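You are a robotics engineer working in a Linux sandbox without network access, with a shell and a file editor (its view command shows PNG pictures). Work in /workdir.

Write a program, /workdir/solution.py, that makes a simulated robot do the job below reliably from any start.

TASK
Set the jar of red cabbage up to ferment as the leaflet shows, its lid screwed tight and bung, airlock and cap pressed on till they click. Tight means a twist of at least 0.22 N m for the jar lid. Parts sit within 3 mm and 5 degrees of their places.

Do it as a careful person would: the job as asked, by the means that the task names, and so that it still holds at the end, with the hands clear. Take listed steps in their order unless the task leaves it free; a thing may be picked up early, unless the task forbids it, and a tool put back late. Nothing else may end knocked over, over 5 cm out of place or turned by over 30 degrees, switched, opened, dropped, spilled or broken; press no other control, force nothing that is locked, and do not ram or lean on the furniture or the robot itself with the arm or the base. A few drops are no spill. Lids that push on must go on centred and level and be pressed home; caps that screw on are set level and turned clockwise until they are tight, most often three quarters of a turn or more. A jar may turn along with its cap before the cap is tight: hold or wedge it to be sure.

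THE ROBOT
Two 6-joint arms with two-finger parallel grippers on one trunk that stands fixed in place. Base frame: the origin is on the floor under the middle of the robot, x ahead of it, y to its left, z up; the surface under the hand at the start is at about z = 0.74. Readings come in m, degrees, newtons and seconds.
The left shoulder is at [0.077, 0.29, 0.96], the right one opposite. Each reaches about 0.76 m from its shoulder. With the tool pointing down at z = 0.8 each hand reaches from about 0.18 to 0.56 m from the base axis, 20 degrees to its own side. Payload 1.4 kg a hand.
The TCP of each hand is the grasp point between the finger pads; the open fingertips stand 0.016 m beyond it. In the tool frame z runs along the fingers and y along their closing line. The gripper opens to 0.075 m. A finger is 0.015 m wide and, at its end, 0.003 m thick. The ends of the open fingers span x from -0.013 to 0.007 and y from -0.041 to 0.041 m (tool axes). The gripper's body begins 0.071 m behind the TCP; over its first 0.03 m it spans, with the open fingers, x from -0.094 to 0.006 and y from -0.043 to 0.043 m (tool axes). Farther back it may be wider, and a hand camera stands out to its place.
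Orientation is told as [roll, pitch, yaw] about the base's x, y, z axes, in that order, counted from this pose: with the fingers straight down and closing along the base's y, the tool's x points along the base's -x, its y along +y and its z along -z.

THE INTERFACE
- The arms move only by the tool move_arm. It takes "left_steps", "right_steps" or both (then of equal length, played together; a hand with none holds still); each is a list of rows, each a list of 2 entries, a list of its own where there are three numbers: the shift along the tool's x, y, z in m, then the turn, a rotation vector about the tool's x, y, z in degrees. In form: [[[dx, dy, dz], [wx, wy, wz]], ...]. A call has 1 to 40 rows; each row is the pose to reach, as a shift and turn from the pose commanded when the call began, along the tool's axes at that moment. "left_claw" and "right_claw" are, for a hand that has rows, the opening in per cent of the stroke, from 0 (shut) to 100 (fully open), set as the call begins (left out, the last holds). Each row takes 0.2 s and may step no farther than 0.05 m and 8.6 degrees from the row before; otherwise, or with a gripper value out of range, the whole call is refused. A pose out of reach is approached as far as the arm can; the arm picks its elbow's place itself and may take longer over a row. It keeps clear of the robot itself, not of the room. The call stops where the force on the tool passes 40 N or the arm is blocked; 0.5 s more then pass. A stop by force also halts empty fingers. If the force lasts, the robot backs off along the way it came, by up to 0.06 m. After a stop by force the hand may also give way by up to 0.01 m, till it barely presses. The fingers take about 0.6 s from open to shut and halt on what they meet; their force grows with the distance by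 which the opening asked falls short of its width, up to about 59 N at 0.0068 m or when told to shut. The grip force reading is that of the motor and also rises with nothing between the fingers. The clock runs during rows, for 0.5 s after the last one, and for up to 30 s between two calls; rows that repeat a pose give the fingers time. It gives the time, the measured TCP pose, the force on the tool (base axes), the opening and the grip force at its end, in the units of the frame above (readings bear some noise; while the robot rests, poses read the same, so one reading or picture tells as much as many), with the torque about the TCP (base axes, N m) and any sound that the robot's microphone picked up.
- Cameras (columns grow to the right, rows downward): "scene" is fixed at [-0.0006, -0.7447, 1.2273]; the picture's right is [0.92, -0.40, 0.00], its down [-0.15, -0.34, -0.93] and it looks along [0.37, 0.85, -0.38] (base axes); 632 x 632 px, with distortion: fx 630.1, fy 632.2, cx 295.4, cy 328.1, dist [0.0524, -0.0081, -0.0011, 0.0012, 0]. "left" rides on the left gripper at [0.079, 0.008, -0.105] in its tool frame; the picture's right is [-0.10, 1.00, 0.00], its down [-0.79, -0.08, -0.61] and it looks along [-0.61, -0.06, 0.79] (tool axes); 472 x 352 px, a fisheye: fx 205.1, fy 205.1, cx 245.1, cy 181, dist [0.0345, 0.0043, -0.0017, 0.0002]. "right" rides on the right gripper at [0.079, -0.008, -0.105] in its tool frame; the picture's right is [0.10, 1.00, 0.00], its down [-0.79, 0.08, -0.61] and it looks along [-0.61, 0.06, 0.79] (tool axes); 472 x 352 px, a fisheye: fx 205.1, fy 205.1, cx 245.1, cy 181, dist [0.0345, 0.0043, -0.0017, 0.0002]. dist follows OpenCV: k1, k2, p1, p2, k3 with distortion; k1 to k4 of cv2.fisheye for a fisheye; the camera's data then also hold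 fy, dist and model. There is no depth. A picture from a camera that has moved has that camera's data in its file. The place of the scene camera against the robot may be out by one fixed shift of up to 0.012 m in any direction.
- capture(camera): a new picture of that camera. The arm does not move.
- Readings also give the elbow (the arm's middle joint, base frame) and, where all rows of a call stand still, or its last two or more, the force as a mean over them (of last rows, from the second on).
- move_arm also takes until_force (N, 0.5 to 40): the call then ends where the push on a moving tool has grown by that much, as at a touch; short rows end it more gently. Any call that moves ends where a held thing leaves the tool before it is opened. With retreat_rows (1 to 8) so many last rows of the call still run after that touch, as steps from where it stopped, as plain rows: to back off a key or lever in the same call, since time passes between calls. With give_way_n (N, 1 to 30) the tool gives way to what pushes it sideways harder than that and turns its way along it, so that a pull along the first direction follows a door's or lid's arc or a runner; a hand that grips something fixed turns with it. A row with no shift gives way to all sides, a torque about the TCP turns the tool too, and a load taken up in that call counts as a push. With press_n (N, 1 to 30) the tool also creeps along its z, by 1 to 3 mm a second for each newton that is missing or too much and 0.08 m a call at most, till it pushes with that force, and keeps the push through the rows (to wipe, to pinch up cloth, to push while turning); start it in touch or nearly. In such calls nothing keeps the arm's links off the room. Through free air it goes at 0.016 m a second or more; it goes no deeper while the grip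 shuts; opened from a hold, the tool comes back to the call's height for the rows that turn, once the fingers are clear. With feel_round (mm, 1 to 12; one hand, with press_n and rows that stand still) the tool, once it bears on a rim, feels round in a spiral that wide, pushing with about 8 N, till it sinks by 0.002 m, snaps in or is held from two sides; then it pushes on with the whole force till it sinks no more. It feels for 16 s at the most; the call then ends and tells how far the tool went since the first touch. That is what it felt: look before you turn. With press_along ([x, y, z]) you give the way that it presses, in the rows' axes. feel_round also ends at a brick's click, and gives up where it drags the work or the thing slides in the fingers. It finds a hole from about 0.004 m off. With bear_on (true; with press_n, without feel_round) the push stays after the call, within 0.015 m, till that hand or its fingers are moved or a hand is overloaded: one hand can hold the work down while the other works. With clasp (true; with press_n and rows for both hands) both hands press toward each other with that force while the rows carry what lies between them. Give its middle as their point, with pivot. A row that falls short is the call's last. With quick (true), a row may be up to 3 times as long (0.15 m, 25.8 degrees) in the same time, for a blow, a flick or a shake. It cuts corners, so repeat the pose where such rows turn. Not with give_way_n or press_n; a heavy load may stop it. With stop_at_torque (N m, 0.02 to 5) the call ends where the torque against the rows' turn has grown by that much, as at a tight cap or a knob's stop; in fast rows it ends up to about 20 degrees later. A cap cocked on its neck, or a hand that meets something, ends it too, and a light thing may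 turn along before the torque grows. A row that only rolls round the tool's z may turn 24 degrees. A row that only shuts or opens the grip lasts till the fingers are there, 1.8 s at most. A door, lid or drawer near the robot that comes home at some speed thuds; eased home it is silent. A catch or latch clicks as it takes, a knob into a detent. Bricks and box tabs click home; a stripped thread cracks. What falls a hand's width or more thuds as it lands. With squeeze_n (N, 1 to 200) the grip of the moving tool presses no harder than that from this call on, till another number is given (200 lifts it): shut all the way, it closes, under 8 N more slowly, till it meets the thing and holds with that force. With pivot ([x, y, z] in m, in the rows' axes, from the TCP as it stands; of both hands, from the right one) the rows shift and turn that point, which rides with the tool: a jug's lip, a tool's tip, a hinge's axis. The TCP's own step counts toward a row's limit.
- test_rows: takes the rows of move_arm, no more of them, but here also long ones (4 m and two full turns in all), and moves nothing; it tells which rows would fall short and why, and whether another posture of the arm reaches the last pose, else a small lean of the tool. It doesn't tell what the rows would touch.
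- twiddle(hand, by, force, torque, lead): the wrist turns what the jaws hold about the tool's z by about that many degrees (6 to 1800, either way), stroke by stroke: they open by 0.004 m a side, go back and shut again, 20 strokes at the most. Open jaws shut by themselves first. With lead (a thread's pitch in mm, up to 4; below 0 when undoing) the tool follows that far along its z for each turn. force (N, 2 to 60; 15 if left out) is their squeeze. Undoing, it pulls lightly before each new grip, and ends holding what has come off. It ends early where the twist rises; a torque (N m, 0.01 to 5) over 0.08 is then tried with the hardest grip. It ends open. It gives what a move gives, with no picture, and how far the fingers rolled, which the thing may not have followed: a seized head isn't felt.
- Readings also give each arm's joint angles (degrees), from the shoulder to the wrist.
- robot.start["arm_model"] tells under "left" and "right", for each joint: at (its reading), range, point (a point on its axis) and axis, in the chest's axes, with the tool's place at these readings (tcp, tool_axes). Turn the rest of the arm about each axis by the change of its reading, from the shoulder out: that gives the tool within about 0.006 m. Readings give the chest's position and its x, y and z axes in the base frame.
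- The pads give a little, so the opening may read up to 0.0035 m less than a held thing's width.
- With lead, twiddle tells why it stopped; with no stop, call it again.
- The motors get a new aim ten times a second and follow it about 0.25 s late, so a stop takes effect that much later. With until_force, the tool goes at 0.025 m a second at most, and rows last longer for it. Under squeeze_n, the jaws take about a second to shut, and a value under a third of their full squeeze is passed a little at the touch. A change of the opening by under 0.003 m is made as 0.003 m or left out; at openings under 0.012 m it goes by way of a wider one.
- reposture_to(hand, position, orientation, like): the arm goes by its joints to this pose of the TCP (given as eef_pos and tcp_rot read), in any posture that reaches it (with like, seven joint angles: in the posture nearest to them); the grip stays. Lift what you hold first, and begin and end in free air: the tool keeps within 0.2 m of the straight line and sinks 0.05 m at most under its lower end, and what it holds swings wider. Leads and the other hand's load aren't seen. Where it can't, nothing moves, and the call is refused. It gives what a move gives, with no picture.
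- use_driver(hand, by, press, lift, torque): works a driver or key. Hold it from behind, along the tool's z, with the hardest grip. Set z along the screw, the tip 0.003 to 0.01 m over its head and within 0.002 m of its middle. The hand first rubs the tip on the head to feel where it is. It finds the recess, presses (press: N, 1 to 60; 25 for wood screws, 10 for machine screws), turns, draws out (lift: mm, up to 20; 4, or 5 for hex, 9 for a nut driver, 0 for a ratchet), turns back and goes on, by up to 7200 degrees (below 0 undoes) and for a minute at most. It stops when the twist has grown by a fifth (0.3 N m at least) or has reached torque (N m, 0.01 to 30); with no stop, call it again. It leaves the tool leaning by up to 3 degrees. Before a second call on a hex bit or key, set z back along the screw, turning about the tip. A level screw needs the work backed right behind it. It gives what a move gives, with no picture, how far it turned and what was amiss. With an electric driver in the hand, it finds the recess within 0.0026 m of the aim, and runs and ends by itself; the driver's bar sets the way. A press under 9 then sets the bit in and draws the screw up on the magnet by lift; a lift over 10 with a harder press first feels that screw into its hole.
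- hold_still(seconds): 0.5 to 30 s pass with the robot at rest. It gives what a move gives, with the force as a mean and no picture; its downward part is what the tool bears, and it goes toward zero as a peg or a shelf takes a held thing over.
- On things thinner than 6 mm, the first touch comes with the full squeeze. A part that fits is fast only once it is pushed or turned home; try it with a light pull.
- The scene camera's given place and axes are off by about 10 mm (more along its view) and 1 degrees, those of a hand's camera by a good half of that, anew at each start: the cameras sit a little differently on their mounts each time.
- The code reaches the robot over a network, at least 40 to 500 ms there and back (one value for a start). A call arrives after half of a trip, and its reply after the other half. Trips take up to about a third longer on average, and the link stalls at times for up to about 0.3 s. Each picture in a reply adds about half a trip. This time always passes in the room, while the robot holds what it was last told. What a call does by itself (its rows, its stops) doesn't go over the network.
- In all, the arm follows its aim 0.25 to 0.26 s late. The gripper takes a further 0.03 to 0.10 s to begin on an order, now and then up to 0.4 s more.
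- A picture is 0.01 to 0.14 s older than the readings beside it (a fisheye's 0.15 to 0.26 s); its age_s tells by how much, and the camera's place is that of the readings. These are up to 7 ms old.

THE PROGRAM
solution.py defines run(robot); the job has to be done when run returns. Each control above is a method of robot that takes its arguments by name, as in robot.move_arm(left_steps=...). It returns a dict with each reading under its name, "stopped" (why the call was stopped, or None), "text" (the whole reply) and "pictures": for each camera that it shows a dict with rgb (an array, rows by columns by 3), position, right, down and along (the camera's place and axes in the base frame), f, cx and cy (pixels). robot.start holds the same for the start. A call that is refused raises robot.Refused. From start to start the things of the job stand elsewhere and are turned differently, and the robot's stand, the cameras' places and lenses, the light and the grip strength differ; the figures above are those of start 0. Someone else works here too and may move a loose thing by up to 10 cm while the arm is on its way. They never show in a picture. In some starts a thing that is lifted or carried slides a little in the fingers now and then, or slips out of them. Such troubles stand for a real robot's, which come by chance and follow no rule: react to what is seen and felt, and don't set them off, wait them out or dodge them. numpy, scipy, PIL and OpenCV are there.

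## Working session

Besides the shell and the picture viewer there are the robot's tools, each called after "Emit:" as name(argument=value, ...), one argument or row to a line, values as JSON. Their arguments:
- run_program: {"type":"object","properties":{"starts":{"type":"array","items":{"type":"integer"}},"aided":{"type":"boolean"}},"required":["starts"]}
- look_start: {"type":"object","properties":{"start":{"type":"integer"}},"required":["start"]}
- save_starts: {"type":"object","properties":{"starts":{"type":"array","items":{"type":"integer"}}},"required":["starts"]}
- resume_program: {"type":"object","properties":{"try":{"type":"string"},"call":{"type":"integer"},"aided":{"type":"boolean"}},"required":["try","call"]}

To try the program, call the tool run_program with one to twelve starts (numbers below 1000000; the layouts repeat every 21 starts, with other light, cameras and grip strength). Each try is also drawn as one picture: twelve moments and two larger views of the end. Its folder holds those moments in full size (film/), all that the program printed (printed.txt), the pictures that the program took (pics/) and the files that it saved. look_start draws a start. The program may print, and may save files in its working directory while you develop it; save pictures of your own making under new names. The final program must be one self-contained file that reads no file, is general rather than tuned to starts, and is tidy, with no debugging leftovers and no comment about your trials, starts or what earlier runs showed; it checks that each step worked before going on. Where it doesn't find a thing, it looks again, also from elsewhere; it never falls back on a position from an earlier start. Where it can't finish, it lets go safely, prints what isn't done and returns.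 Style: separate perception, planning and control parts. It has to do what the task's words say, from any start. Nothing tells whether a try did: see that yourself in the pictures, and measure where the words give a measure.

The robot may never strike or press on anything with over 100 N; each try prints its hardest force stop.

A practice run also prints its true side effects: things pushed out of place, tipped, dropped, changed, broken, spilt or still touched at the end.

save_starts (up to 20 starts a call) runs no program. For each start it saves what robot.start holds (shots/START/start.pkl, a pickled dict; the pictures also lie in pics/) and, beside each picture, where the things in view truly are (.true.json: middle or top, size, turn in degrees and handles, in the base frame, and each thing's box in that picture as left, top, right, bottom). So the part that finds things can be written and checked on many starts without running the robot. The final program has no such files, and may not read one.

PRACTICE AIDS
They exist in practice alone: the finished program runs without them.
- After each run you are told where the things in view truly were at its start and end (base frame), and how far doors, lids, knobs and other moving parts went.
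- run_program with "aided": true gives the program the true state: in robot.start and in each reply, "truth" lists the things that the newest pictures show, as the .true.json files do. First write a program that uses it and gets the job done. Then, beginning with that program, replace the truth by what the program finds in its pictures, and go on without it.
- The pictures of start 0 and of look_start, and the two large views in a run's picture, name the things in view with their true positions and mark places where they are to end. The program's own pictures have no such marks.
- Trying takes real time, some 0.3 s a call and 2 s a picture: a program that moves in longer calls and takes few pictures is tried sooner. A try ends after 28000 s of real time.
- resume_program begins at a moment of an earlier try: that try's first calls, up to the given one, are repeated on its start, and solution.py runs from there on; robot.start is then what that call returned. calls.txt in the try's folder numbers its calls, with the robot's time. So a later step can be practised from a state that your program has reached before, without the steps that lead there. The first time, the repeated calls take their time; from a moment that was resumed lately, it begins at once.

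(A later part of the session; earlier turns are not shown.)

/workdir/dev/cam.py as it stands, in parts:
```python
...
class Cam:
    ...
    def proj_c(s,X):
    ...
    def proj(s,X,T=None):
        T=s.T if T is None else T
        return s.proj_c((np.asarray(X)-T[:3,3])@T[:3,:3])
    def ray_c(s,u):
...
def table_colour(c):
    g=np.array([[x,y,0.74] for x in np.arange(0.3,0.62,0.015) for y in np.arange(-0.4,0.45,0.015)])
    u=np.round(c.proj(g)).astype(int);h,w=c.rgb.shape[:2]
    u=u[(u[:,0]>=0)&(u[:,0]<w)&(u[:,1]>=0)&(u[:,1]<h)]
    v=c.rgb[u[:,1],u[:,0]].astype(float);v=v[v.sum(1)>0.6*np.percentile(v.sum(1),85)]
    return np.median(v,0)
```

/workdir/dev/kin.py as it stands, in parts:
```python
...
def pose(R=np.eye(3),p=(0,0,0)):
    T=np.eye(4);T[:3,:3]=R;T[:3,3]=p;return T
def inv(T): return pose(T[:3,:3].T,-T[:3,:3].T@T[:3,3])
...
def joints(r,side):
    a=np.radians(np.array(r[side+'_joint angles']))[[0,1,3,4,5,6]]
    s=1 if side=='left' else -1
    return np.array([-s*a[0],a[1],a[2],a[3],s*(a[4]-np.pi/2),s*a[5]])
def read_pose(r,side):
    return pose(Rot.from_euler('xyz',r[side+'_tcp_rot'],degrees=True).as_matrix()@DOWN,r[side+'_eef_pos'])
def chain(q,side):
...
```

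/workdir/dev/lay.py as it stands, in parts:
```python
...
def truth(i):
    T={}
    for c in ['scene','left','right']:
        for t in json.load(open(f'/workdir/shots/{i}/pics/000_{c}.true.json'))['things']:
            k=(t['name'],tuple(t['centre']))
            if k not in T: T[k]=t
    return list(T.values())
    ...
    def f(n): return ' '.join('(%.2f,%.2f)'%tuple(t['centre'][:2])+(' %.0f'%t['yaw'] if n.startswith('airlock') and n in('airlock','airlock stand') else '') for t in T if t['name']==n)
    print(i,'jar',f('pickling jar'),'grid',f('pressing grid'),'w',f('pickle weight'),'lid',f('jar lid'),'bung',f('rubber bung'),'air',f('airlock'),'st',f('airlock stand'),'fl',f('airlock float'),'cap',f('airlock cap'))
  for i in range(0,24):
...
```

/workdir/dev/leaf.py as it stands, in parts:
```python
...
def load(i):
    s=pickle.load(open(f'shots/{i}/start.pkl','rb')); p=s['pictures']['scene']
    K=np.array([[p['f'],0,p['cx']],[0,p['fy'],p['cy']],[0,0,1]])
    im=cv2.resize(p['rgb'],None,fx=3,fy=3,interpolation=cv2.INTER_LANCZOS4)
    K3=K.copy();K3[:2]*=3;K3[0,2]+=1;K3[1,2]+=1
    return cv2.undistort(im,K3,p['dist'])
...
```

```bash
cd /workdir; cat > dev/vis.py <<'E'
import numpy as np,cv2
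from cam import *
from scipy.optimize import least_squares
SHAPE={'weight':[(0.027,0,0.016)],'lid':[(0.052,0,0.013),(0.023,0.013,0.033)],'bung':[(0.009,0,0.012),(0.014,0.012,0.03)],
 'float':[(0.011,0,0.036)],'cap':[(0.021,0,0.016)],'foot':[(0.0565,0,0.010)],'cabbage':[(0.050,0.010,0.10)]}
COL={'weight':(-110,12,0.2),'lid':(182,25,0.17),'foot':(182,30,0.12),'bung':(54,9,0.4),'float':(80,11,0.28),'cap':(26,14,0.33),'cabbage':(-42,35,0.09)}
NAME={'pickle weight':'weight','jar lid':'lid','rubber bung':'bung','airlock float':'float','airlock cap':'cap','pickling jar':'foot'}
def prep(c):
    c.n=(c.rgb/table_colour(c)).astype(np.float32)
    r,g,b=c.n[...,0],c.n[...,1],c.n[...,2]
    c.lum=(r+g+b)/3;c.a=(r-g)*0.5;c.b=(r+g-2*b)*0.2887
    c.sat=np.hypot(c.a,c.b)/(c.lum+0.02);c.hue=np.degrees(np.arctan2(c.b,c.a))
    return c
def mask(c,k):
    h,w,s=COL[k];return (np.abs((c.hue-h+180)%360-180)<w)&(c.sat>s)&(c.lum>0.15)
def blobs(c,k):
    n,l,st,ce=cv2.connectedComponentsWithStats(mask(c,k).astype(np.uint8))
    return [(ce[i],st[i,4]) for i in range(1,n) if st[i,4]>=8]
def hits(shape,o,v):
    out=np.zeros(len(v),bool)
    for r,z0,z1 in shape:
        a=v[:,0]**2+v[:,1]**2+1e-12;b=v[:,:2]@o[:2];D=b*b-a*(o[:2]@o[:2]-r*r);sq=np.sqrt(np.maximum(D,0))
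        vz=np.where(np.abs(v[:,2])<1e-9,1e-9,v[:,2]);t0=(z0-o[2])/vz;t1=(z1-o[2])/vz
        lo=np.maximum((-b-sq)/a,np.minimum(t0,t1));hi=np.minimum((-b+sq)/a,np.maximum(t0,t1))
        out|=(D>0)&(hi>np.maximum(lo,0))
    return out
def outline(shape,c,Tco,step=1.5):
    """Tco object pose in camera frame"""
    o=inv(Tco)[:3,3];d=np.linalg.norm(o);P=[];Tn=[];ID=[]
    for i,(r,z0,z1) in enumerate(shape):
        n=int(np.clip(2*np.pi*r*c.f[0]/d/step,12,120));a=np.arange(n)*2*np.pi/n
        for j,z in enumerate((z0,z1)):
            P.append(np.c_[r*np.cos(a),r*np.sin(a),np.full(n,z)]);Tn.append(np.c_[-np.sin(a),np.cos(a),0*a]);ID+=[(i,j)]*n
        h=np.hypot(o[0],o[1])
        if h>r:
            m=int(np.clip((z1-z0)*c.f[0]*h/d/d/step,1,25));zs=z0+(z1-z0)*(np.arange(m)+.5)/m
            for s in(-1,1):
                a=np.arctan2(o[1],o[0])+s*np.arccos(r/h)
                P.append(np.c_[np.full(m,r*np.cos(a)),np.full(m,r*np.sin(a)),zs]);Tn.append(np.tile([0,0,1.],(m,1)));ID+=[(i,2)]*m
    P=np.vstack(P);Tn=np.vstack(Tn);ID=np.array(ID)
    X=P@Tco[:3,:3].T+Tco[:3,3];u=c.proj_c(X);t=c.proj_c(X+1e-4*Tn@Tco[:3,:3].T)-u
    t/=np.linalg.norm(t,axis=1,keepdims=True)+1e-12;N=np.c_[t[:,1],-t[:,0]]
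    hp=hits(shape,o,c.ray_c(u+0.3*N)@Tco[:3,:3]);hm=hits(shape,o,c.ray_c(u-0.3*N)@Tco[:3,:3])
    N[hp]*=-1;k=hp!=hm
    return P[k],u[k],N[k],ID[k]
def sample(img,U):
    return cv2.remap(img,U[...,0].astype(np.float32),U[...,1].astype(np.float32),cv2.INTER_LINEAR,borderMode=cv2.BORDER_CONSTANT)
def edges(c,k,u,N,L):
    if len(u)==0: return np.zeros(0),np.zeros(0,bool)
    h,w,s=COL[k];ch=(c.a*np.cos(np.radians(h))+c.b*np.sin(np.radians(h))).astype(np.float32)
    t=np.arange(-L-3,L+3.01,0.5);U=u[:,None]+N[:,None]*t[None,:,None]
    g=sample(ch,U);d=np.zeros_like(g);d[:,2:-2]=g[:,:-4]+g[:,1:-3]-g[:,3:-1]-g[:,4:]
    m=sample(mask(c,k).astype(np.float32),U);lum=sample(c.lum,U)
    good=np.zeros_like(g,bool);good[:,5:-5]=(m[:,:-10]>0.5)&(m[:,10:]<0.5)&(lum[:,10:]>0.33)
    i=np.argmax(d*good*(1-0.3*np.abs(t)/L),1).clip(5,len(t)-6);r=np.arange(len(u))
    W=np.stack([d[r,i+j] for j in range(-3,4)],1);W=np.maximum(W-0.6*W.max(1,keepdims=True),0)
    e=t[i]+0.5*(W@np.arange(-3,4))/(W.sum(1)+1e-9)
    return e,good[r,i]&(d[r,i]>0.04)&(d[r,i]>=0.9*np.maximum(d[r,i-1],d[r,i+1]))
def dpose(x): return pose(Rot.from_rotvec(x[3:]).as_matrix(),x[:3])
def locate(c,things,draw=None):
    T=c.T.copy()
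    cand=[]
    for k,p in things:
        if k=='foot':continue
        sh=SHAPE[k];m=p+[0,0,sh[-1][2]/2];u=c.proj(m);v=(m-T[:3,3])@T[:3,:3];v/=np.linalg.norm(v)
        for b,A in blobs(c,k):
            w=c.ray_c(b)
            if w@v>np.cos(0.16): cand.append((v,w,A))
    if len(cand)<2: return None
    V=np.array([x[0] for x in cand]);W=np.array([x[1] for x in cand]);best=None
    for i in range(len(V)):
        for j in range(i):
            R=Rot.align_vectors(V[[i,j]],W[[i,j]])[0]
            e=np.linalg.norm(R.apply(W)-V,axis=1);sc=np.maximum(0.03-e,0).sum()-0.05*R.magnitude()
            if best is None or sc>best[0]:best=(sc,R)
    T[:3,:3]=T[:3,:3]@best[1].as_matrix()
    for L in(6,4,2,2):
        Ps=[];Us=[];Ns=[];Ks=[]
        for n,(k,p) in enumerate(things):
            P,u,N,ID=outline(SHAPE[k],c,inv(T)@pose(p=p))
            e,g=edges(c,k,u,N,L)
            if g.sum()<0.25*len(g):continue
            Ps.append(P[g]+p);Us.append(u[g]+N[g]*e[g,None]);Ns.append(N[g]);Ks+=[(n,*i) for i in ID[g]]
        if len(Ps)<3:return None
        P,U,N=map(np.vstack,(Ps,Us,Ns))
        f=lambda x:np.r_[((c.proj(P,T@dpose(x))-U)*N).sum(1),x[:3]/0.02]
        r=least_squares(f,np.zeros(6),loss='cauchy',f_scale=L/4,x_scale=0.01);T=T@dpose(r.x)
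    return T,P,U,N,np.array(Ks),r.fun[:-3],np.linalg.inv(r.jac.T@r.jac)
def things_of(start_truth):
    return [(NAME[t['name']],np.r_[t['centre'][:2],0.74]) for t in start_truth if t['name'] in NAME]
E
cat > dev/cal1.py <<'E'
import sys,pickle
sys.path.insert(0,'/workdir/dev')
from vis import *
from lay import truth
np.set_printoptions(precision=1,suppress=True,linewidth=150)
out={}
for st in (0,9,15):
    s,log=pickle.load(open(f'runs/005_start{st}/log.pkl','rb'))
    th=things_of(truth(st));res={}
    for l in log:
        c=prep(Cam(l['pic']));r=locate(c,th)
        if r is None: continue
        T,P,U,N,K,e,C=r
        if len(set(K[:,0]))<5: continue
        l['Tc']=T;l['obs']=(P,U,N,K);l['C']=C
        D=inv(c.T)@T;Tr=read_pose(l['r'],l['side']);Tt=T@inv(c.T)@Tr
        if st==0: print(l['side'][0],len(set(K[:,0])),'%.2f'%np.median(np.abs(e)),'q',np.degrees(joints(l['r'],l['side'])).round(),'dtcp',(Tt-Tr)[:3,3]*1000,'rot(tool)',np.degrees(Rot.from_matrix(Tr[:3,:3].T@Tt[:3,:3]).as_rotvec()))
        for k,ee in zip(K,e): res.setdefault((th[k[0]][0],k[1],k[2]),[]).append(ee)
    print({f'{k[0]}{k[1]}{k[2]}':round(float(np.median(v)),2) for k,v in sorted(res.items())})
    out[st]=log
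pickle.dump(out,open('/tmp/cal.pkl','wb'))
E
time python3 dev/cal1.py
```

```text
l 5 0.43 q [-25.  11.  90.  80.   0. -30.] dtcp [-4.8  0.7 -0.8] rot(tool) [-0.1  0.4  2.8]
l 6 0.55 q [  5.   6. 102.  44. -28. -41.] dtcp [ 4.4 -4.9 -6.6] rot(tool) [1.  2.  2.5]
l 6 0.51 q [-18.  -5. 102.  67.  11.  33.] dtcp [-13.5  -7.1  -8.5] rot(tool) [-0.9 -1.2  2.3]
l 5 0.56 q [-12.  11.  83.  64. -22. -43.] dtcp [-5.  -4.9 -3.4] rot(tool) [-0.3  1.5  2.7]
l 7 0.61 q [-38. -21. 116.  58.  16.  28.] dtcp [-1.5 -3.7 -4. ] rot(tool) [-1.3  1.3  3.3]
l 6 0.73 q [-41. -12. 111.  52.  26.  39.] dtcp [ 0.3 -6.1 -5. ] rot(tool) [-1.6  1.2  3.8]
l 5 0.48 q [-54.  18.  73.  64.  23.  39.] dtcp [-26.3   0.2 -18.9] rot(tool) [-1.7 -3.9  3.2]
l 6 0.52 q [ -2.  -6. 102.  60. -19. -36.] dtcp [-17.4  -7.   -8. ] rot(tool) [-2.  -0.5  2.8]
l 6 0.50 q [-12.  11.  91.  78.   0. -52.] dtcp [-5.2  1.4 -1.3] rot(tool) [0.  0.  2.4]
l 7 0.65 q [-21. -11. 108.  60.  -7. -15.] dtcp [-0.6 -3.6 -3.5] rot(tool) [-0.5  1.9  2.7]
l 5 0.49 q [-22.  33.  65.  83.  -1.  54.] dtcp [-2.5 -4.5 -3. ] rot(tool) [-1.4 -0.2  2.6]
l 7 0.72 q [-36. -10. 115.  56.  12.  32.] dtcp [-0.5 -3.2 -3.5] rot(tool) [-1.5  1.5  3.1]
r 5 0.57 q [43. 16. 83. 72.  3. 18.] dtcp [  8.6 -14.1   2.5] rot(tool) [-0.8  5.1 -3.8]
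r 6 0.53 q [ 23.   8.  98.  72.  -1. -23.] dtcp [  1.7 -11.6   4.3] rot(tool) [ 2.2  4.1 -3.8]
r 7 0.80 q [ 44.  21.  81.  69.  -9. -42.] dtcp [  6.7 -22.5  -1.4] rot(tool) [ 3.2  3.9 -4.4]
r 7 0.63 q [12. -3. 99. 52.  8. 13.] dtcp [ 9.7 -6.6 -5.6] rot(tool) [-1.1  6.3 -3.4]
r 6 0.51 q [44. 25. 78. 77.  0. 11.] dtcp [ 18.9 -12.6   3.3] rot(tool) [-1.5  6.6 -3.6]
r 6 0.69 q [ 32.   3. 106.  54.  10.  29.] dtcp [  7.3 -16.8  -6.9] rot(tool) [-2.3  4.2 -2.9]
r 7 0.88 q [ 22.  -2. 110.  65.  -4. -31.] dtcp [ -1.8 -10.5  -1.7] rot(tool) [ 3.   3.6 -3.6]
{'bung00': 0.32, 'bung02': -0.15, 'bung10': 0.74, 'bung11': 0.73, 'bung12': 0.49, 'cap00': 0.81, 'cap01': 1.27, 'cap02': 0.83, 'float00': 0.99, 'float01': 0.27, 'float02': 0.45, 'foot00': 0.37, 'lid00': 1.45, 'lid01': 0.21, 'lid02': 0.63, 'lid11': 0.43, 'weight00': 1.52, 'weight01': 0.33, 'weight02': 0.49}
{'bung00': 0.75, 'bung02': 0.36, 'bung10': 0.54, 'bung11': 0.18, 'bung12': 0.3, 'cap00': 1.38, 'cap01': 0.36, 'cap02': 0.81, 'float00': 0.34, 'float01': 0.55, 'float02': 0.36, 'foot00': 0.05, 'lid00': 1.23, 'lid01': 0.26, 'lid02': 0.6, 'lid11': 0.36, 'weight00': 1.4, 'weight01': 0.3, 'weight02': 0.61}
{'bung00': 0.19, 'bung02': -0.26, 'bung10': 0.29, 'bung11': 0.91, 'bung12': 0.29, 'cap00': 0.96, 'cap01': 0.23, 'cap02': 0.61, 'float00': 0.19, 'float01': 0.92, 'float02': 0.32, 'foot00': 0.29, 'lid00': 0.68, 'lid01': 0.17, 'lid02': 0.35, 'lid11': 0.6, 'weight00': 1.34, 'weight01': 0.54, 'weight02': 0.53}/workdir/dev/vis.py:73: UserWarning: Optimal rotation is not uniquely or poorly defined for the given sets of vectors.
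  R=Rot.align_vectors(V[[i,j]],W[[i,j]])[0]

real	0m14.480s
user	0m12.920s
sys	0m0.579s
```

```bash
cd /workdir; cat > dev/v1.py <<'E'
import sys,pickle
sys.path.insert(0,'/workdir/dev')
from vis import *
from lay import truth
out=pickle.load(open('/tmp/cal.pkl','rb'))
rows=[]
for st,log in out.items():
    th=things_of(truth(st));row=[]
    for kind in ('weight','lid','cap','bung','foot'):
        best=None
        for l in log:
            if 'Tc' not in l: continue
            for k,p in th:
                if k!=kind: continue
                c=Cam(l['pic'],l['Tc']);u=c.proj(p+[0,0,0.01]);d=np.linalg.norm(p-l['Tc'][:3,3])
                if 30<u[1]<150 and 60<u[0]<410 and (best is None or d<best[0]): best=(d,l,p,u)
        d,l,p,u0=best;c=prep(Cam(l['pic'],l['Tc']))
        P,u,N,ID=outline(SHAPE[kind],c,inv(c.T)@pose(p=p))
        h=int(np.abs(u-u0).max()+6);u0=np.round(u0).astype(int);z=300/(2*h+1)
        im=cv2.resize(cv2.getRectSubPix(c.rgb,(2*h+1,2*h+1),tuple(map(float,u0))),(300,300),interpolation=cv2.INTER_NEAREST)
        for a in u: cv2.circle(im,tuple(np.round((a-u0+h+.5)*z).astype(int)),1,(255,0,255),-1)
        row.append(im)
        if kind in('weight',):
            for j in (0,1):
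                k=ID[:,1]==j;t=np.arange(-4,5);U=u[k,None]+N[k,None]*t[None,:,None]
                print(st,kind,j,'lum',sample(c.lum,U).mean(0).round(2),'b',sample(c.b,U).mean(0).round(3))
    rows.append(np.hstack(row))
cv2.imwrite('/tmp/a.png',np.vstack(rows)[...,::-1])
E
python3 dev/v1.py
```

```text
0 weight 0 lum [0.68 0.6  0.57 0.6  0.68 0.74 0.78 0.82 0.85] b [-0.232 -0.194 -0.15  -0.105 -0.062 -0.029 -0.009 -0.     0.002]
0 weight 1 lum [1.01 1.01 1.   0.97 0.94 0.94 0.94 0.94 0.95] b [-0.307 -0.273 -0.212 -0.134 -0.066 -0.024 -0.006  0.     0.002]
9 weight 0 lum [0.73 0.71 0.68 0.69 0.74 0.78 0.8  0.82 0.85] b [-0.29  -0.257 -0.198 -0.126 -0.063 -0.023 -0.004  0.002  0.002]
9 weight 1 lum [0.74 0.74 0.74 0.75 0.78 0.82 0.84 0.85 0.87] b [-0.304 -0.295 -0.264 -0.204 -0.127 -0.059 -0.018 -0.002  0.001]
15 weight 0 lum [0.75 0.74 0.71 0.7  0.76 0.81 0.83 0.84 0.87] b [-0.303 -0.292 -0.249 -0.17  -0.085 -0.025  0.003  0.008  0.007]
15 weight 1 lum [0.77 0.77 0.75 0.71 0.74 0.78 0.8  0.82 0.85] b [-0.3   -0.291 -0.257 -0.184 -0.096 -0.029  0.004  0.011  0.01 ]
```

View /tmp/a.png

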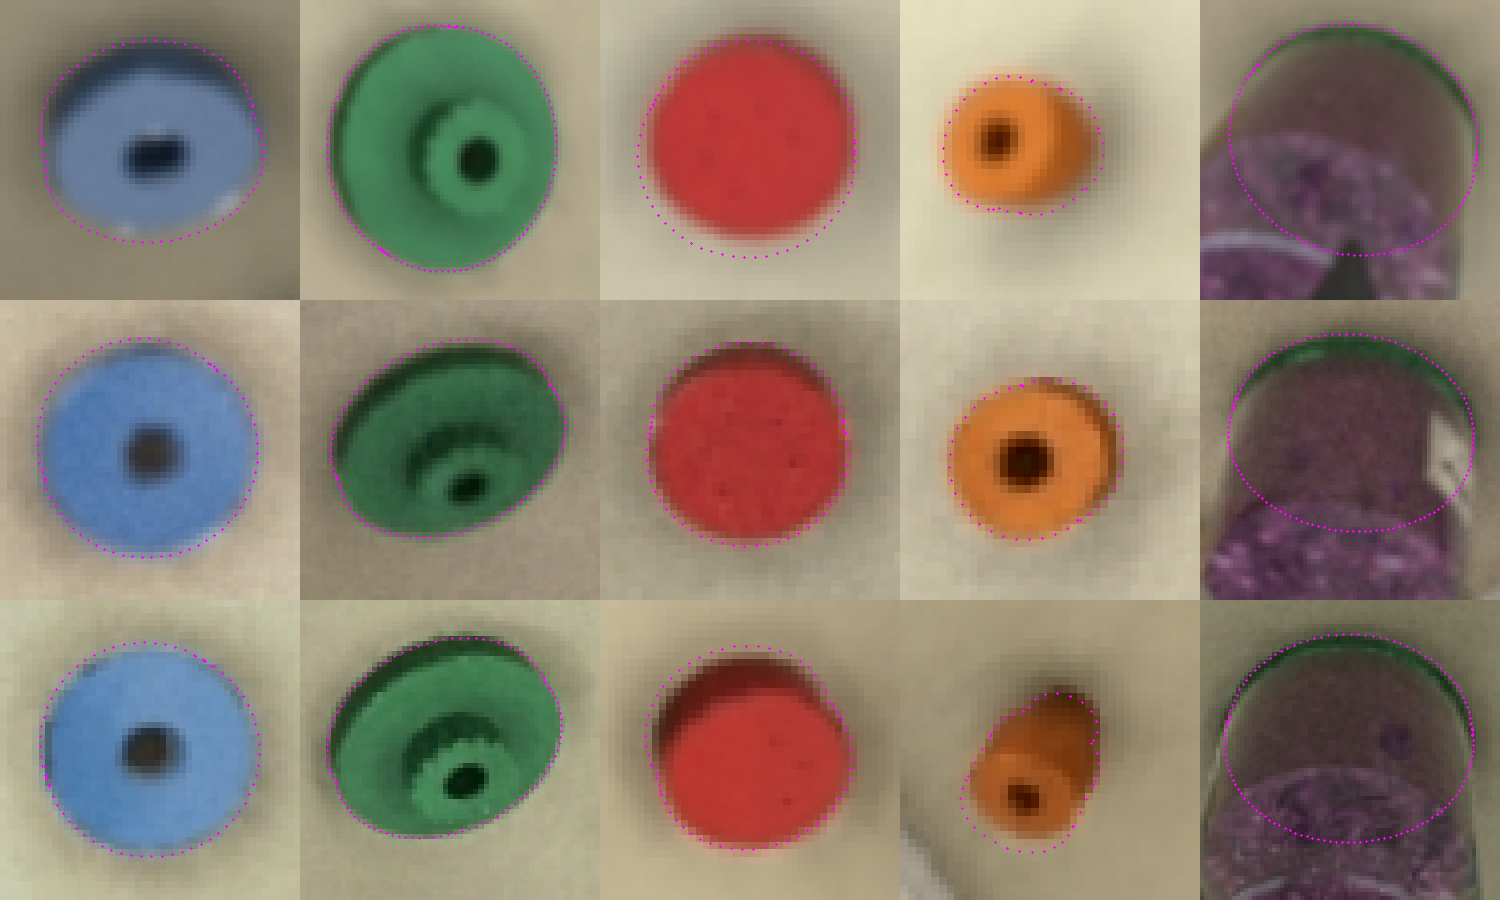

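```bash
cd /workdir; python3 - <<'E'
import re
s=open('dev/vis.py').read()
s=s.replace("ch=(c.a*np.cos(np.radians(h))+c.b*np.sin(np.radians(h))).astype(np.float32)","ch=-(c.n@np.array(CH[k],np.float32))")
s=s.replace("NAME={","CH={'weight':(1,0,-0.15),'lid':(1,0,0),'foot':(1,0,0),'bung':(0,0,1),'float':(0,0,1),'cap':(0,0.7,0.3),'cabbage':(0,1,0)}\nNAME={")
s=s.replace("good[:,5:-5]=(m[:,:-10]>0.5)&(m[:,10:]<0.5)&(lum[:,10:]>0.33)","good[:,6:-6]=(m[:,:-12]>0.5)&(m[:,12:]<0.5)&(lum[:,12:]>0.4)")
s=s.replace("    i=np.argmax(d*good*(1-0.3*np.abs(t)/L),1).clip(5,len(t)-6)","    good[:,1:-1]&=(d[:,1:-1]>=d[:,2:])&(d[:,1:-1]>=d[:,:-2])\n    i=np.argmax(d*good*(1-0.3*np.abs(t)/L),1).clip(5,len(t)-6)")
s=s.replace("(d[r,i]>0.04)","(d[r,i]>0.12)")
open('dev/vis.py','w').write(s)
E
python3 dev/cal1.py 2>/dev/null | tail -3
cat > dev/cal2.py <<'E'
import sys,pickle
sys.path.insert(0,'/workdir/dev')
from vis import *
np.set_printoptions(precision=2,suppress=True,linewidth=150)
out=pickle.load(open('/tmp/cal.pkl','rb'))
for st,log in out.items():
  for side in SIDES:
    L=[l for l in log if 'Tc' in l and l['side']==side];cs=[Cam(l['pic']) for l in L]
    def f(x,w):
        R=[]
        for i,(l,c) in enumerate(zip(L,cs)):
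            P,U,N,K=l['obs'];c.f=205.1+x[0]+np.array([0,x[5]]);c.c=np.array([245.1,181])+x[1:3];c.d=np.array([0.0345+x[3]*.01,0.0043,-0.0017,0.0002])
            R.append(((c.proj(P,l['Tc']@dpose(x[6+6*i:12+6*i]*.01))-U)*N).sum(1)-x[4])
        return np.r_[np.concatenate(R),x[[0,1,2,3,5]]*w]
    for w in (1000,0.1):
        r=least_squares(f,np.zeros(6+6*len(L)),loss='soft_l1',f_scale=.5,args=(w,),max_nfev=15)
        print(st,side,len(L),r.x[:6],np.median(np.abs(r.fun)).round(3))
E
python3 dev/cal2.py
```

```text
{'bung00': 0.18, 'bung02': -0.09, 'bung10': 0.51, 'bung11': 0.9, 'bung12': 0.41, 'cap00': 0.51, 'cap01': 0.84, 'cap02': 0.52, 'float00': 0.71, 'float01': 0.36, 'float02': 0.36, 'foot00': 0.47, 'lid00': 0.33, 'lid01': 0.21, 'lid02': 0.29, 'lid11': 0.87, 'weight00': 0.35, 'weight01': 0.54, 'weight02': 0.06}
{'bung00': 0.57, 'bung02': 0.02, 'bung10': 0.44, 'bung11': 0.18, 'bung12': 0.14, 'cap00': 0.57, 'cap01': 0.45, 'cap02': 0.38, 'float00': 0.26, 'float01': 0.69, 'float02': 0.42, 'foot00': 0.21, 'lid00': 0.28, 'lid01': 0.12, 'lid02': 0.19, 'lid11': 0.49, 'lid12': -0.58, 'weight00': 0.56, 'weight01': 0.36, 'weight02': 0.21}
{'bung00': 0.08, 'bung02': -0.16, 'bung10': 0.25, 'bung11': 0.67, 'bung12': 0.08, 'cap00': 0.42, 'cap01': 0.26, 'cap02': 0.26, 'float00': 0.13, 'float01': 1.06, 'float02': 0.33, 'foot00': 0.58, 'lid00': 0.14, 'lid01': 0.09, 'lid02': 0.1, 'lid11': 0.61, 'weight00': 0.36, 'weight01': 0.58, 'weight02': 0.17}
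0 left 12 [ 0.   -0.   -0.    0.    0.55 -0.  ] 0.214
0 left 12 [-1.02 -2.82  2.34  0.72  0.53 -1.96] 0.201
0 right 7 [ 0.  -0.  -0.   0.   0.6 -0. ] 0.206
0 right 7 [-1.56 -2.96 -2.46  0.35  0.58 -1.84] 0.183
9 left 14 [-0.    0.    0.   -0.    0.52 -0.  ] 0.243
9 left 14 [-2.62 -0.83  2.59  0.79  0.51 -2.88] 0.222
9 right 12 [ 0.   -0.    0.    0.    0.45 -0.  ] 0.218
9 right 12 [-0.39 -3.2   4.54  0.59  0.43 -2.65] 0.206
15 left 8 [ 0.    0.   -0.    0.    0.41 -0.  ] 0.245
15 left 8 [ 0.42 -0.04 -0.34  0.36  0.4  -1.45] 0.24
15 right 8 [ 0.    0.   -0.    0.    0.46 -0.  ] 0.192
15 right 8 [-2.84  1.79 -4.8   0.28  0.4  -2.51] 0.197
```

```bash
cd /workdir; python3 - <<'E'
s=open('dev/vis.py').read()
s=s.replace("ch=-(c.n@np.array(CH[k],np.float32))","ch=-((c.n**2.2)@np.array(CH[k],np.float32))")
open('dev/vis.py','w').write(s)
E
python3 dev/cal1.py 2>/dev/null | tail -3; python3 dev/cal2.py
cat > dev/cal3.py <<'E'
import sys,pickle
sys.path.insert(0,'/workdir/dev')
from vis import *
np.set_printoptions(precision=2,suppress=True,linewidth=170)
out=pickle.load(open('/tmp/cal.pkl','rb'))
for st,log in out.items():
  for side in SIDES:
    L=[l for l in log if 'Tc' in l and l['side']==side];cs=[Cam(l['pic']) for l in L]
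    Q=[ik(read_pose(l['r'],side),side) for l in L]
    M=np.mean([inv(read_pose(l['r'],side))@c.T for l,c in zip(L,cs)],0);M[:3,:3]=Rot.from_matrix(M[:3,:3]).as_matrix()
    def grav(q):
        T,P,A=chain(q,side);ms=[(1.4,(P[1]+P[2])/2,1),(1.0,(P[2]+P[3])/2,2),(0.45,P[3]/2+P[4]/2,3),(0.4,P[4]+T[:3,2]*.01,4),(0.7,P[4]+T[:3,2]*.08,5)]
        return np.array([sum(np.cross(p-P[j],[0,0,-9.8*m])@A[j] for m,p,k in ms if k>=j) for j in range(6)])
    G=[grav(q) for q in Q]
    def f(x,w):
        R=[]
        for i,(l,c) in enumerate(zip(L,cs)):
            P,U,N,K=l['obs'];dq=np.radians(x[:6]+np.r_[0,x[12:16],0]*G[i])
            B=pose(p=BASE[side]);T=B@dpose(np.r_[x[16:19]*.001,np.radians(x[19:22])])@inv(B)@fk(Q[i]+dq,side)@dpose(np.r_[x[6:9]*.001,np.radians(x[9:12])])@M
            R.append(((c.proj(P,T)-U)*N).sum(1)-0.2)
        return np.r_[np.concatenate(R),x[:6]*.1,x[6:9]*.1,x[9:12]*.3,x[12:16]*w[0],x[16:]*w[1]]
    for w in ((1000,1000),(.3,1000),(.3,.3)):
        r=least_squares(f,np.zeros(22),loss='soft_l1',f_scale=1,args=(w,),max_nfev=30)
        print(st,side[0],'dq',r.x[:6],'cam',r.x[6:12].round(1),'g',r.x[12:16],'base',r.x[16:].round(1) if w[1]<1 else '',np.median(np.abs(r.fun)).round(3))
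E
python3 dev/cal3.py
```

```text
{'bung00': 0.13, 'bung02': -0.51, 'bung10': 0.03, 'bung11': 0.17, 'bung12': -0.08, 'cap00': 0.28, 'cap01': 0.26, 'cap02': 0.13, 'float00': 0.02, 'float01': 0.04, 'float02': -0.19, 'foot00': 0.49, 'lid00': -0.03, 'lid01': -0.02, 'lid02': -0.03, 'lid11': 0.32, 'weight00': 0.17, 'weight01': 0.25, 'weight02': -0.07}
{'bung00': 0.2, 'bung02': -0.52, 'bung10': 0.13, 'bung11': -0.1, 'bung12': -0.23, 'cap00': 0.23, 'cap01': 0.32, 'cap02': 0.15, 'float00': -0.2, 'float01': 0.19, 'float02': -0.14, 'foot00': 0.23, 'lid00': 0.02, 'lid01': -0.16, 'lid02': 0.02, 'lid11': 0.12, 'lid12': -0.85, 'weight00': 0.22, 'weight01': 0.27, 'weight02': 0.04}
{'bung00': 0.02, 'bung02': -0.52, 'bung10': -0.01, 'bung11': 0.08, 'bung12': -0.21, 'cap00': 0.24, 'cap01': 0.16, 'cap02': 0.13, 'float00': -0.12, 'float01': 0.19, 'float02': -0.11, 'foot00': 0.49, 'lid00': -0.01, 'lid01': -0.06, 'lid02': -0.02, 'lid11': 0.29, 'weight00': 0.23, 'weight01': 0.36, 'weight02': 0.05}
0 left 12 [ 0.   -0.   -0.    0.    0.11 -0.  ] 0.195
0 left 12 [-0.7  -1.51  1.2   0.59  0.1  -1.31] 0.188
0 right 7 [ 0.   -0.   -0.    0.    0.18 -0.  ] 0.215
0 right 7 [-1.85 -2.79 -2.83  0.37  0.15 -1.97] 0.19
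9 left 14 [-0.    0.    0.    0.    0.12 -0.  ] 0.252
9 left 14 [-2.25 -0.56  2.64  0.8   0.1  -2.68] 0.229
9 right 13 [ 0.   -0.    0.    0.    0.18 -0.  ] 0.213
9 right 13 [-0.13 -3.08  5.    0.53  0.16 -2.35] 0.202
15 left 8 [ 0.    0.   -0.    0.    0.15 -0.  ] 0.25
15 left 8 [ 1.02  0.48  0.18  0.22  0.14 -0.98] 0.245
15 right 8 [ 0.    0.   -0.    0.    0.18 -0.  ] 0.19
15 right 8 [-2.83  5.24 -6.61  0.15  0.11 -1.7 ] 0.185
0 l dq [-0.14  0.95 -0.1   0.36  0.05 -2.19] cam [ 1.8 -2.7 -0.5 -0.4 -0.1  0.5] g [-0.03  0.    0.   -0.  ] base  0.363
0 l dq [-0.02  0.32 -0.93  1.16 -0.   -0.81] cam [ 3.  -1.9  5.5 -0.3 -0.3  2. ] g [0.   0.   0.73 0.88] base  0.323
0 l dq [-0.13 -0.16  1.98  0.5  -0.07 -2.15] cam [ 3.3 -3.1  5.5 -0.3 -0.3  0.5] g [ 0.03 -0.3   1.02  1.73] base [ 3.2  0.   1.8 -0.  -0.4 -0. ] 0.297
0 r dq [-0.28  0.3   0.69  1.53 -1.36  2.04] cam [ 0.  -0.4 -0.2  0.4  0.7 -1.7] g [ 0.05 -0.    0.   -0.  ] base  1.288
0 r dq [-0.16 -0.31 -0.03  0.8  -1.35  1.96] cam [ 0.  -0.4 -0.2  0.5  0.3 -1.7] g [ 0.15  0.21  0.52 -0.08] base  1.133
0 r dq [ 0.04  0.8  -3.23  3.59  0.56  3.65] cam [ 0.1 -4.2 -2.4  0.5  0.7 -0.1] g [-0.03  0.7  -0.06 -1.86] base [18.3 -1.4 -2.  -0.3 -0.8  0. ] 0.28
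9 l dq [ 0.1   1.13  0.29 -1.85  0.22  0.52] cam [-0.2  0.1  1.  -0.1 -0.6 -0.6] g [ 0.02 -0.   -0.01 -0.  ] base  0.586
9 l dq [ 0.2   0.87  0.01 -1.67  0.11  0.47] cam [-0.2  0.   0.5 -0.1 -0.5 -0.5] g [ 0.03  0.09 -0.71 -0.28] base  0.55
9 l dq [ 0.04 -0.69  2.91 -2.36  0.44  0.82] cam [-2.4  2.4 15.5  0.2  0.  -0.3] g [ 0.06 -0.3   0.9   1.37] base [-5.4 -0.8  3.9 -0.  -0.7  0. ] 0.322
9 r dq [ 1.21 -0.32 -0.71 -1.61  0.87  0.89] cam [ 0.3  0.2  0.1  0.3  0.2 -1. ] g [-0.02  0.   -0.    0.  ] base  1.173
9 r dq [ 1.17  0.15 -0.14 -2.22  1.1   0.72] cam [ 0.6  0.4  0.2  0.4  0.2 -1. ] g [-0.11  0.03 -0.48  1.  ] base  0.895
9 r dq [-0.25 -0.8   3.16 -5.29  1.03  2.36] cam [ 0.9  4.1  2.8  0.4  0.1 -0.6] g [ 0.07 -0.37  0.74  1.33] base [-17.1   0.9   5.1  -0.1  -0.1  -0. ] 0.296
15 l dq [ 0.51 -2.16  2.12 -3.37 -0.29  0.97] cam [ 0.8 -1.4 -5.4 -0.5 -0.4  0.1] g [ 0.01 -0.   -0.    0.  ] base  0.508
15 l dq [ 0.12 -4.06  3.96 -2.62 -0.23  0.49] cam [ 1.1  0.4 -0.1 -0.6 -0.6 -0.7] g [ 0.29 -0.46  1.09  1.97] base  0.398
15 l dq [ 0.17 -1.34  2.15 -3.49  0.09  0.83] cam [-1.5  3.9  3.6 -0.1 -0.3 -0.4] g [ 0.1  -0.29  0.9   1.3 ] base [-13.3   0.3   3.1   0.1  -0.4   0. ] 0.281
15 r dq [-0.88  4.43 -3.44  3.57 -0.41 -1.27] cam [-8.4  4.4  0.5 -0.8 -1.2 -2.1] g [-0.18 -0.   -0.   -0.  ] base  0.525
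15 r dq [ 0.32  0.04 -0.04  0.27 -0.32 -0.53] cam [-0.4  0.2  0.  -0.2 -1.2  0.4] g [ 0.14  0.05  0.48 -0.58] base  0.905
15 r dq [-0.2   0.04 -3.53  2.65 -0.26 -0.21] cam [-10.9   7.5  -0.8  -0.1  -0.6  -0.5] g [ 0.07  0.71 -0.7   0.59] base [ 8.8  1.5 -6.5  0.4 -0.9 -0. ] 0.274
```

```bash
cd /workdir; cat > dev/fing.py <<'E'
import sys,pickle,glob,json
sys.path.insert(0,'/workdir/dev')
from vis import *
np.set_printoptions(precision=4,suppress=True,linewidth=170)
ZO=np.array([0.016,0.008,0.0,-0.008,-0.016,-0.024,-0.032,-0.040,-0.048])
T0=np.array([0.003,0.005,0.007,0.010,0.014,0.017,0.020,0.023,0.026])
ZI=np.array([0.016,0.006,-0.004,-0.014,-0.024,-0.034])
X0=np.array([-0.007,-0.013,-0.021,-0.031,-0.044,-0.062])
def curves(m,w):
    t=m[:9];x=m[9:15];out=[]
    for s in(-1,1):
        z=np.linspace(0.013,-0.044,40);out.append((np.c_[0.007+m[15]*(0.016-z),s*(w/2+np.interp(-z,-ZO,t)),z],s))
        xx=np.linspace(0.003,x[0],6)[:-1];z=np.linspace(0.016,-0.02,20)
        out.append((np.r_[np.c_[xx,np.full(5,s*(w/2+m[16])),np.full(5,0.016)],np.c_[np.interp(-z,-ZI,x),np.full(20,s*(w/2+m[16])),z]],-s))
    return out
def measure(c,M,m,w,L):
    lum=c.lin;U=[];Ns=[];G=[]
    for P,s in curves(m,w):
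        u=c.proj(P,M);t=np.gradient(u,axis=0);t/=np.linalg.norm(t,axis=1,keepdims=True);N=np.c_[t[:,1],-t[:,0]];N*=np.sign(N[:,:1])*s
        tt=np.arange(-L-3,L+3.01,.5);g=sample(lum,u[:,None]+N[:,None]*tt[None,:,None])
        d=np.zeros_like(g);d[:,2:-2]=-(g[:,:-4]+g[:,1:-3]-g[:,3:-1]-g[:,4:])
        good=np.zeros_like(g,bool);good[:,5:-5]=(g[:,:-10]<0.09)&(g[:,10:]>0.15)
        i=np.argmax(d*good,1).clip(5,len(tt)-6);r=np.arange(len(u))
        W=np.stack([d[r,i+j] for j in range(-3,4)],1);W=np.maximum(W-0.6*W.max(1,keepdims=True),0)
        e=tt[i]+0.5*(W@np.arange(-3,4))/(W.sum(1)+1e-9)
        U.append(u+N*e[:,None]);Ns.append(N);G.append(good[r,i])
    return np.vstack(U),np.vstack(Ns),np.concatenate(G)
def pts(m,w): return np.vstack([P for P,s in curves(m,w)])
data=[]
for i in range(40):
    s=pickle.load(open(f'shots/{i}/start.pkl','rb'))
    for side in SIDES:
        c=prep(Cam(s['pictures'][side]));c.lin=(c.n**2.2).mean(2);data.append(dict(c=c,M0=inv(read_pose(s,side))@c.T,w=0.075,key=(i,side)))
lg=pickle.load(open('runs/004_start0/log.pkl','rb'))
for k,w in ((-5,0.038),(-3,0.0149)):
    c=prep(Cam(lg[k]['pictures']['left']));c.lin=(c.n**2.2).mean(2);data.append(dict(c=c,M0=data[0]['M0'],w=w,key=(0,'left')))
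m=np.r_[T0,X0,0,0];m0=m.copy();X={d['key']:np.zeros(6) for d in data}
S=np.r_[[0.003]*3,[0.007]*3]
mt=lambda d,x:d['M0']@dpose(x)
for it,L in enumerate((14,10,6,4,3,2,2,2)):
    for d in data:
        d['obs']=measure(d['c'],mt(d,X[d['key']]),m,d['w'],L)
    def res(d,x,m):
        U,N,G=d['obs'];return ((d['c'].proj(pts(m,d['w']),mt(d,x))-U)*N).sum(1)[G]
    for gn in range(3):
        H=np.zeros((17,17));b=np.zeros(17);keep={}
        for key in X:
            ds=[d for d in data if d['key']==key];x=X[key]
            f=lambda x,m:np.concatenate([res(d,x,m) for d in ds])
            r=f(x,m);Jx=np.array([(f(x+1e-6*e,m)-r)/1e-6 for e in np.eye(6)]).T;Jm=np.array([(f(x,m+1e-6*e)-r)/1e-6 for e in np.eye(17)]).T
            w=1/(1+(r/(L/4))**2)/1.0
            A=Jx.T*w@Jx+np.diag(1/S**2);B=Jx.T*w@Jm;g=Jx.T*w@r+x/S**2
            H+=Jm.T*w@Jm-B.T@np.linalg.solve(A,B);b+=Jm.T*w@r-B.T@np.linalg.solve(A,g);keep[key]=(A,B,g,r)
        pr=np.r_[1/.0002,[1/.01]*8,[1/.001]*6,1/.1,1/.001]**2
        dm=-np.linalg.solve(H+np.diag(pr),b+pr*(m-m0));m+=dm
        for key,(A,B,g,r) in keep.items(): X[key]=X[key]-np.linalg.solve(A,g+B@dm)
print(m,np.median(np.abs(np.concatenate([k[3] for k in keep.values()]))))
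for side in SIDES:
    D=[d for d in data[:80] if d['key'][1]==side]
    E=np.array([np.r_[(mt(d,X[d['key']])-d['M0'])[:3,3]*1000,np.degrees(X[d['key']][3:])] for d in D])
    print(side,E.mean(0).round(2),E.std(0).round(2),np.abs(E).max(0).round(1),np.mean([d['M0'][:3] for d in D],0))
pickle.dump((m,{d['key']:mt(d,X[d['key']]) for d in data}),open('dev/fing.pkl','wb'))
ims=[]
for d in (data[0],data[5],data[80],data[81]):
    im=cv2.resize(d['c'].rgb[150:290,110:410],None,fx=3,fy=3,interpolation=cv2.INTER_CUBIC)
    for u in d['c'].proj(pts(m,d['w']),mt(d,X[d['key']])): cv2.circle(im,tuple(((u-[110,150]+.5)*3).astype(int)),1,(255,0,0),-1)
    ims.append(im)
cv2.imwrite('/tmp/a.png',np.vstack([np.hstack(ims[:2]),np.hstack(ims[2:])])[...,::-1])
E
time python3 dev/fing.py
```

```text
[ 0.0024  0.0036  0.005   0.0062  0.0081  0.0116  0.0148  0.018   0.0212 -0.0053 -0.0149 -0.0224 -0.0285 -0.0373 -0.062   0.0091  0.0004] 0.11112385951154569
left [0.36 0.15 1.28 0.1  0.08 0.11] [4.7  3.47 5.64 0.21 0.19 0.32] [11.2  7.7 13.4  0.6  0.4  0.8] [[-0.0974 -0.7872 -0.6089  0.0792]
 [ 0.9952 -0.0772 -0.0595  0.0077]
 [-0.0002 -0.6118  0.791  -0.1058]]
right [ 1.57  0.16 -1.81  0.01  0.07  0.04] [4.3  3.64 4.61 0.21 0.2  0.26] [11.7  8.9 17.1  0.4  0.5  0.6] [[ 0.0975 -0.7871 -0.609   0.0787]
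 [ 0.9952  0.077   0.0599 -0.0075]
 [-0.0003 -0.612   0.7909 -0.1045]]
real	0m9.355s
user	0m8.785s
sys	0m0.628s
```

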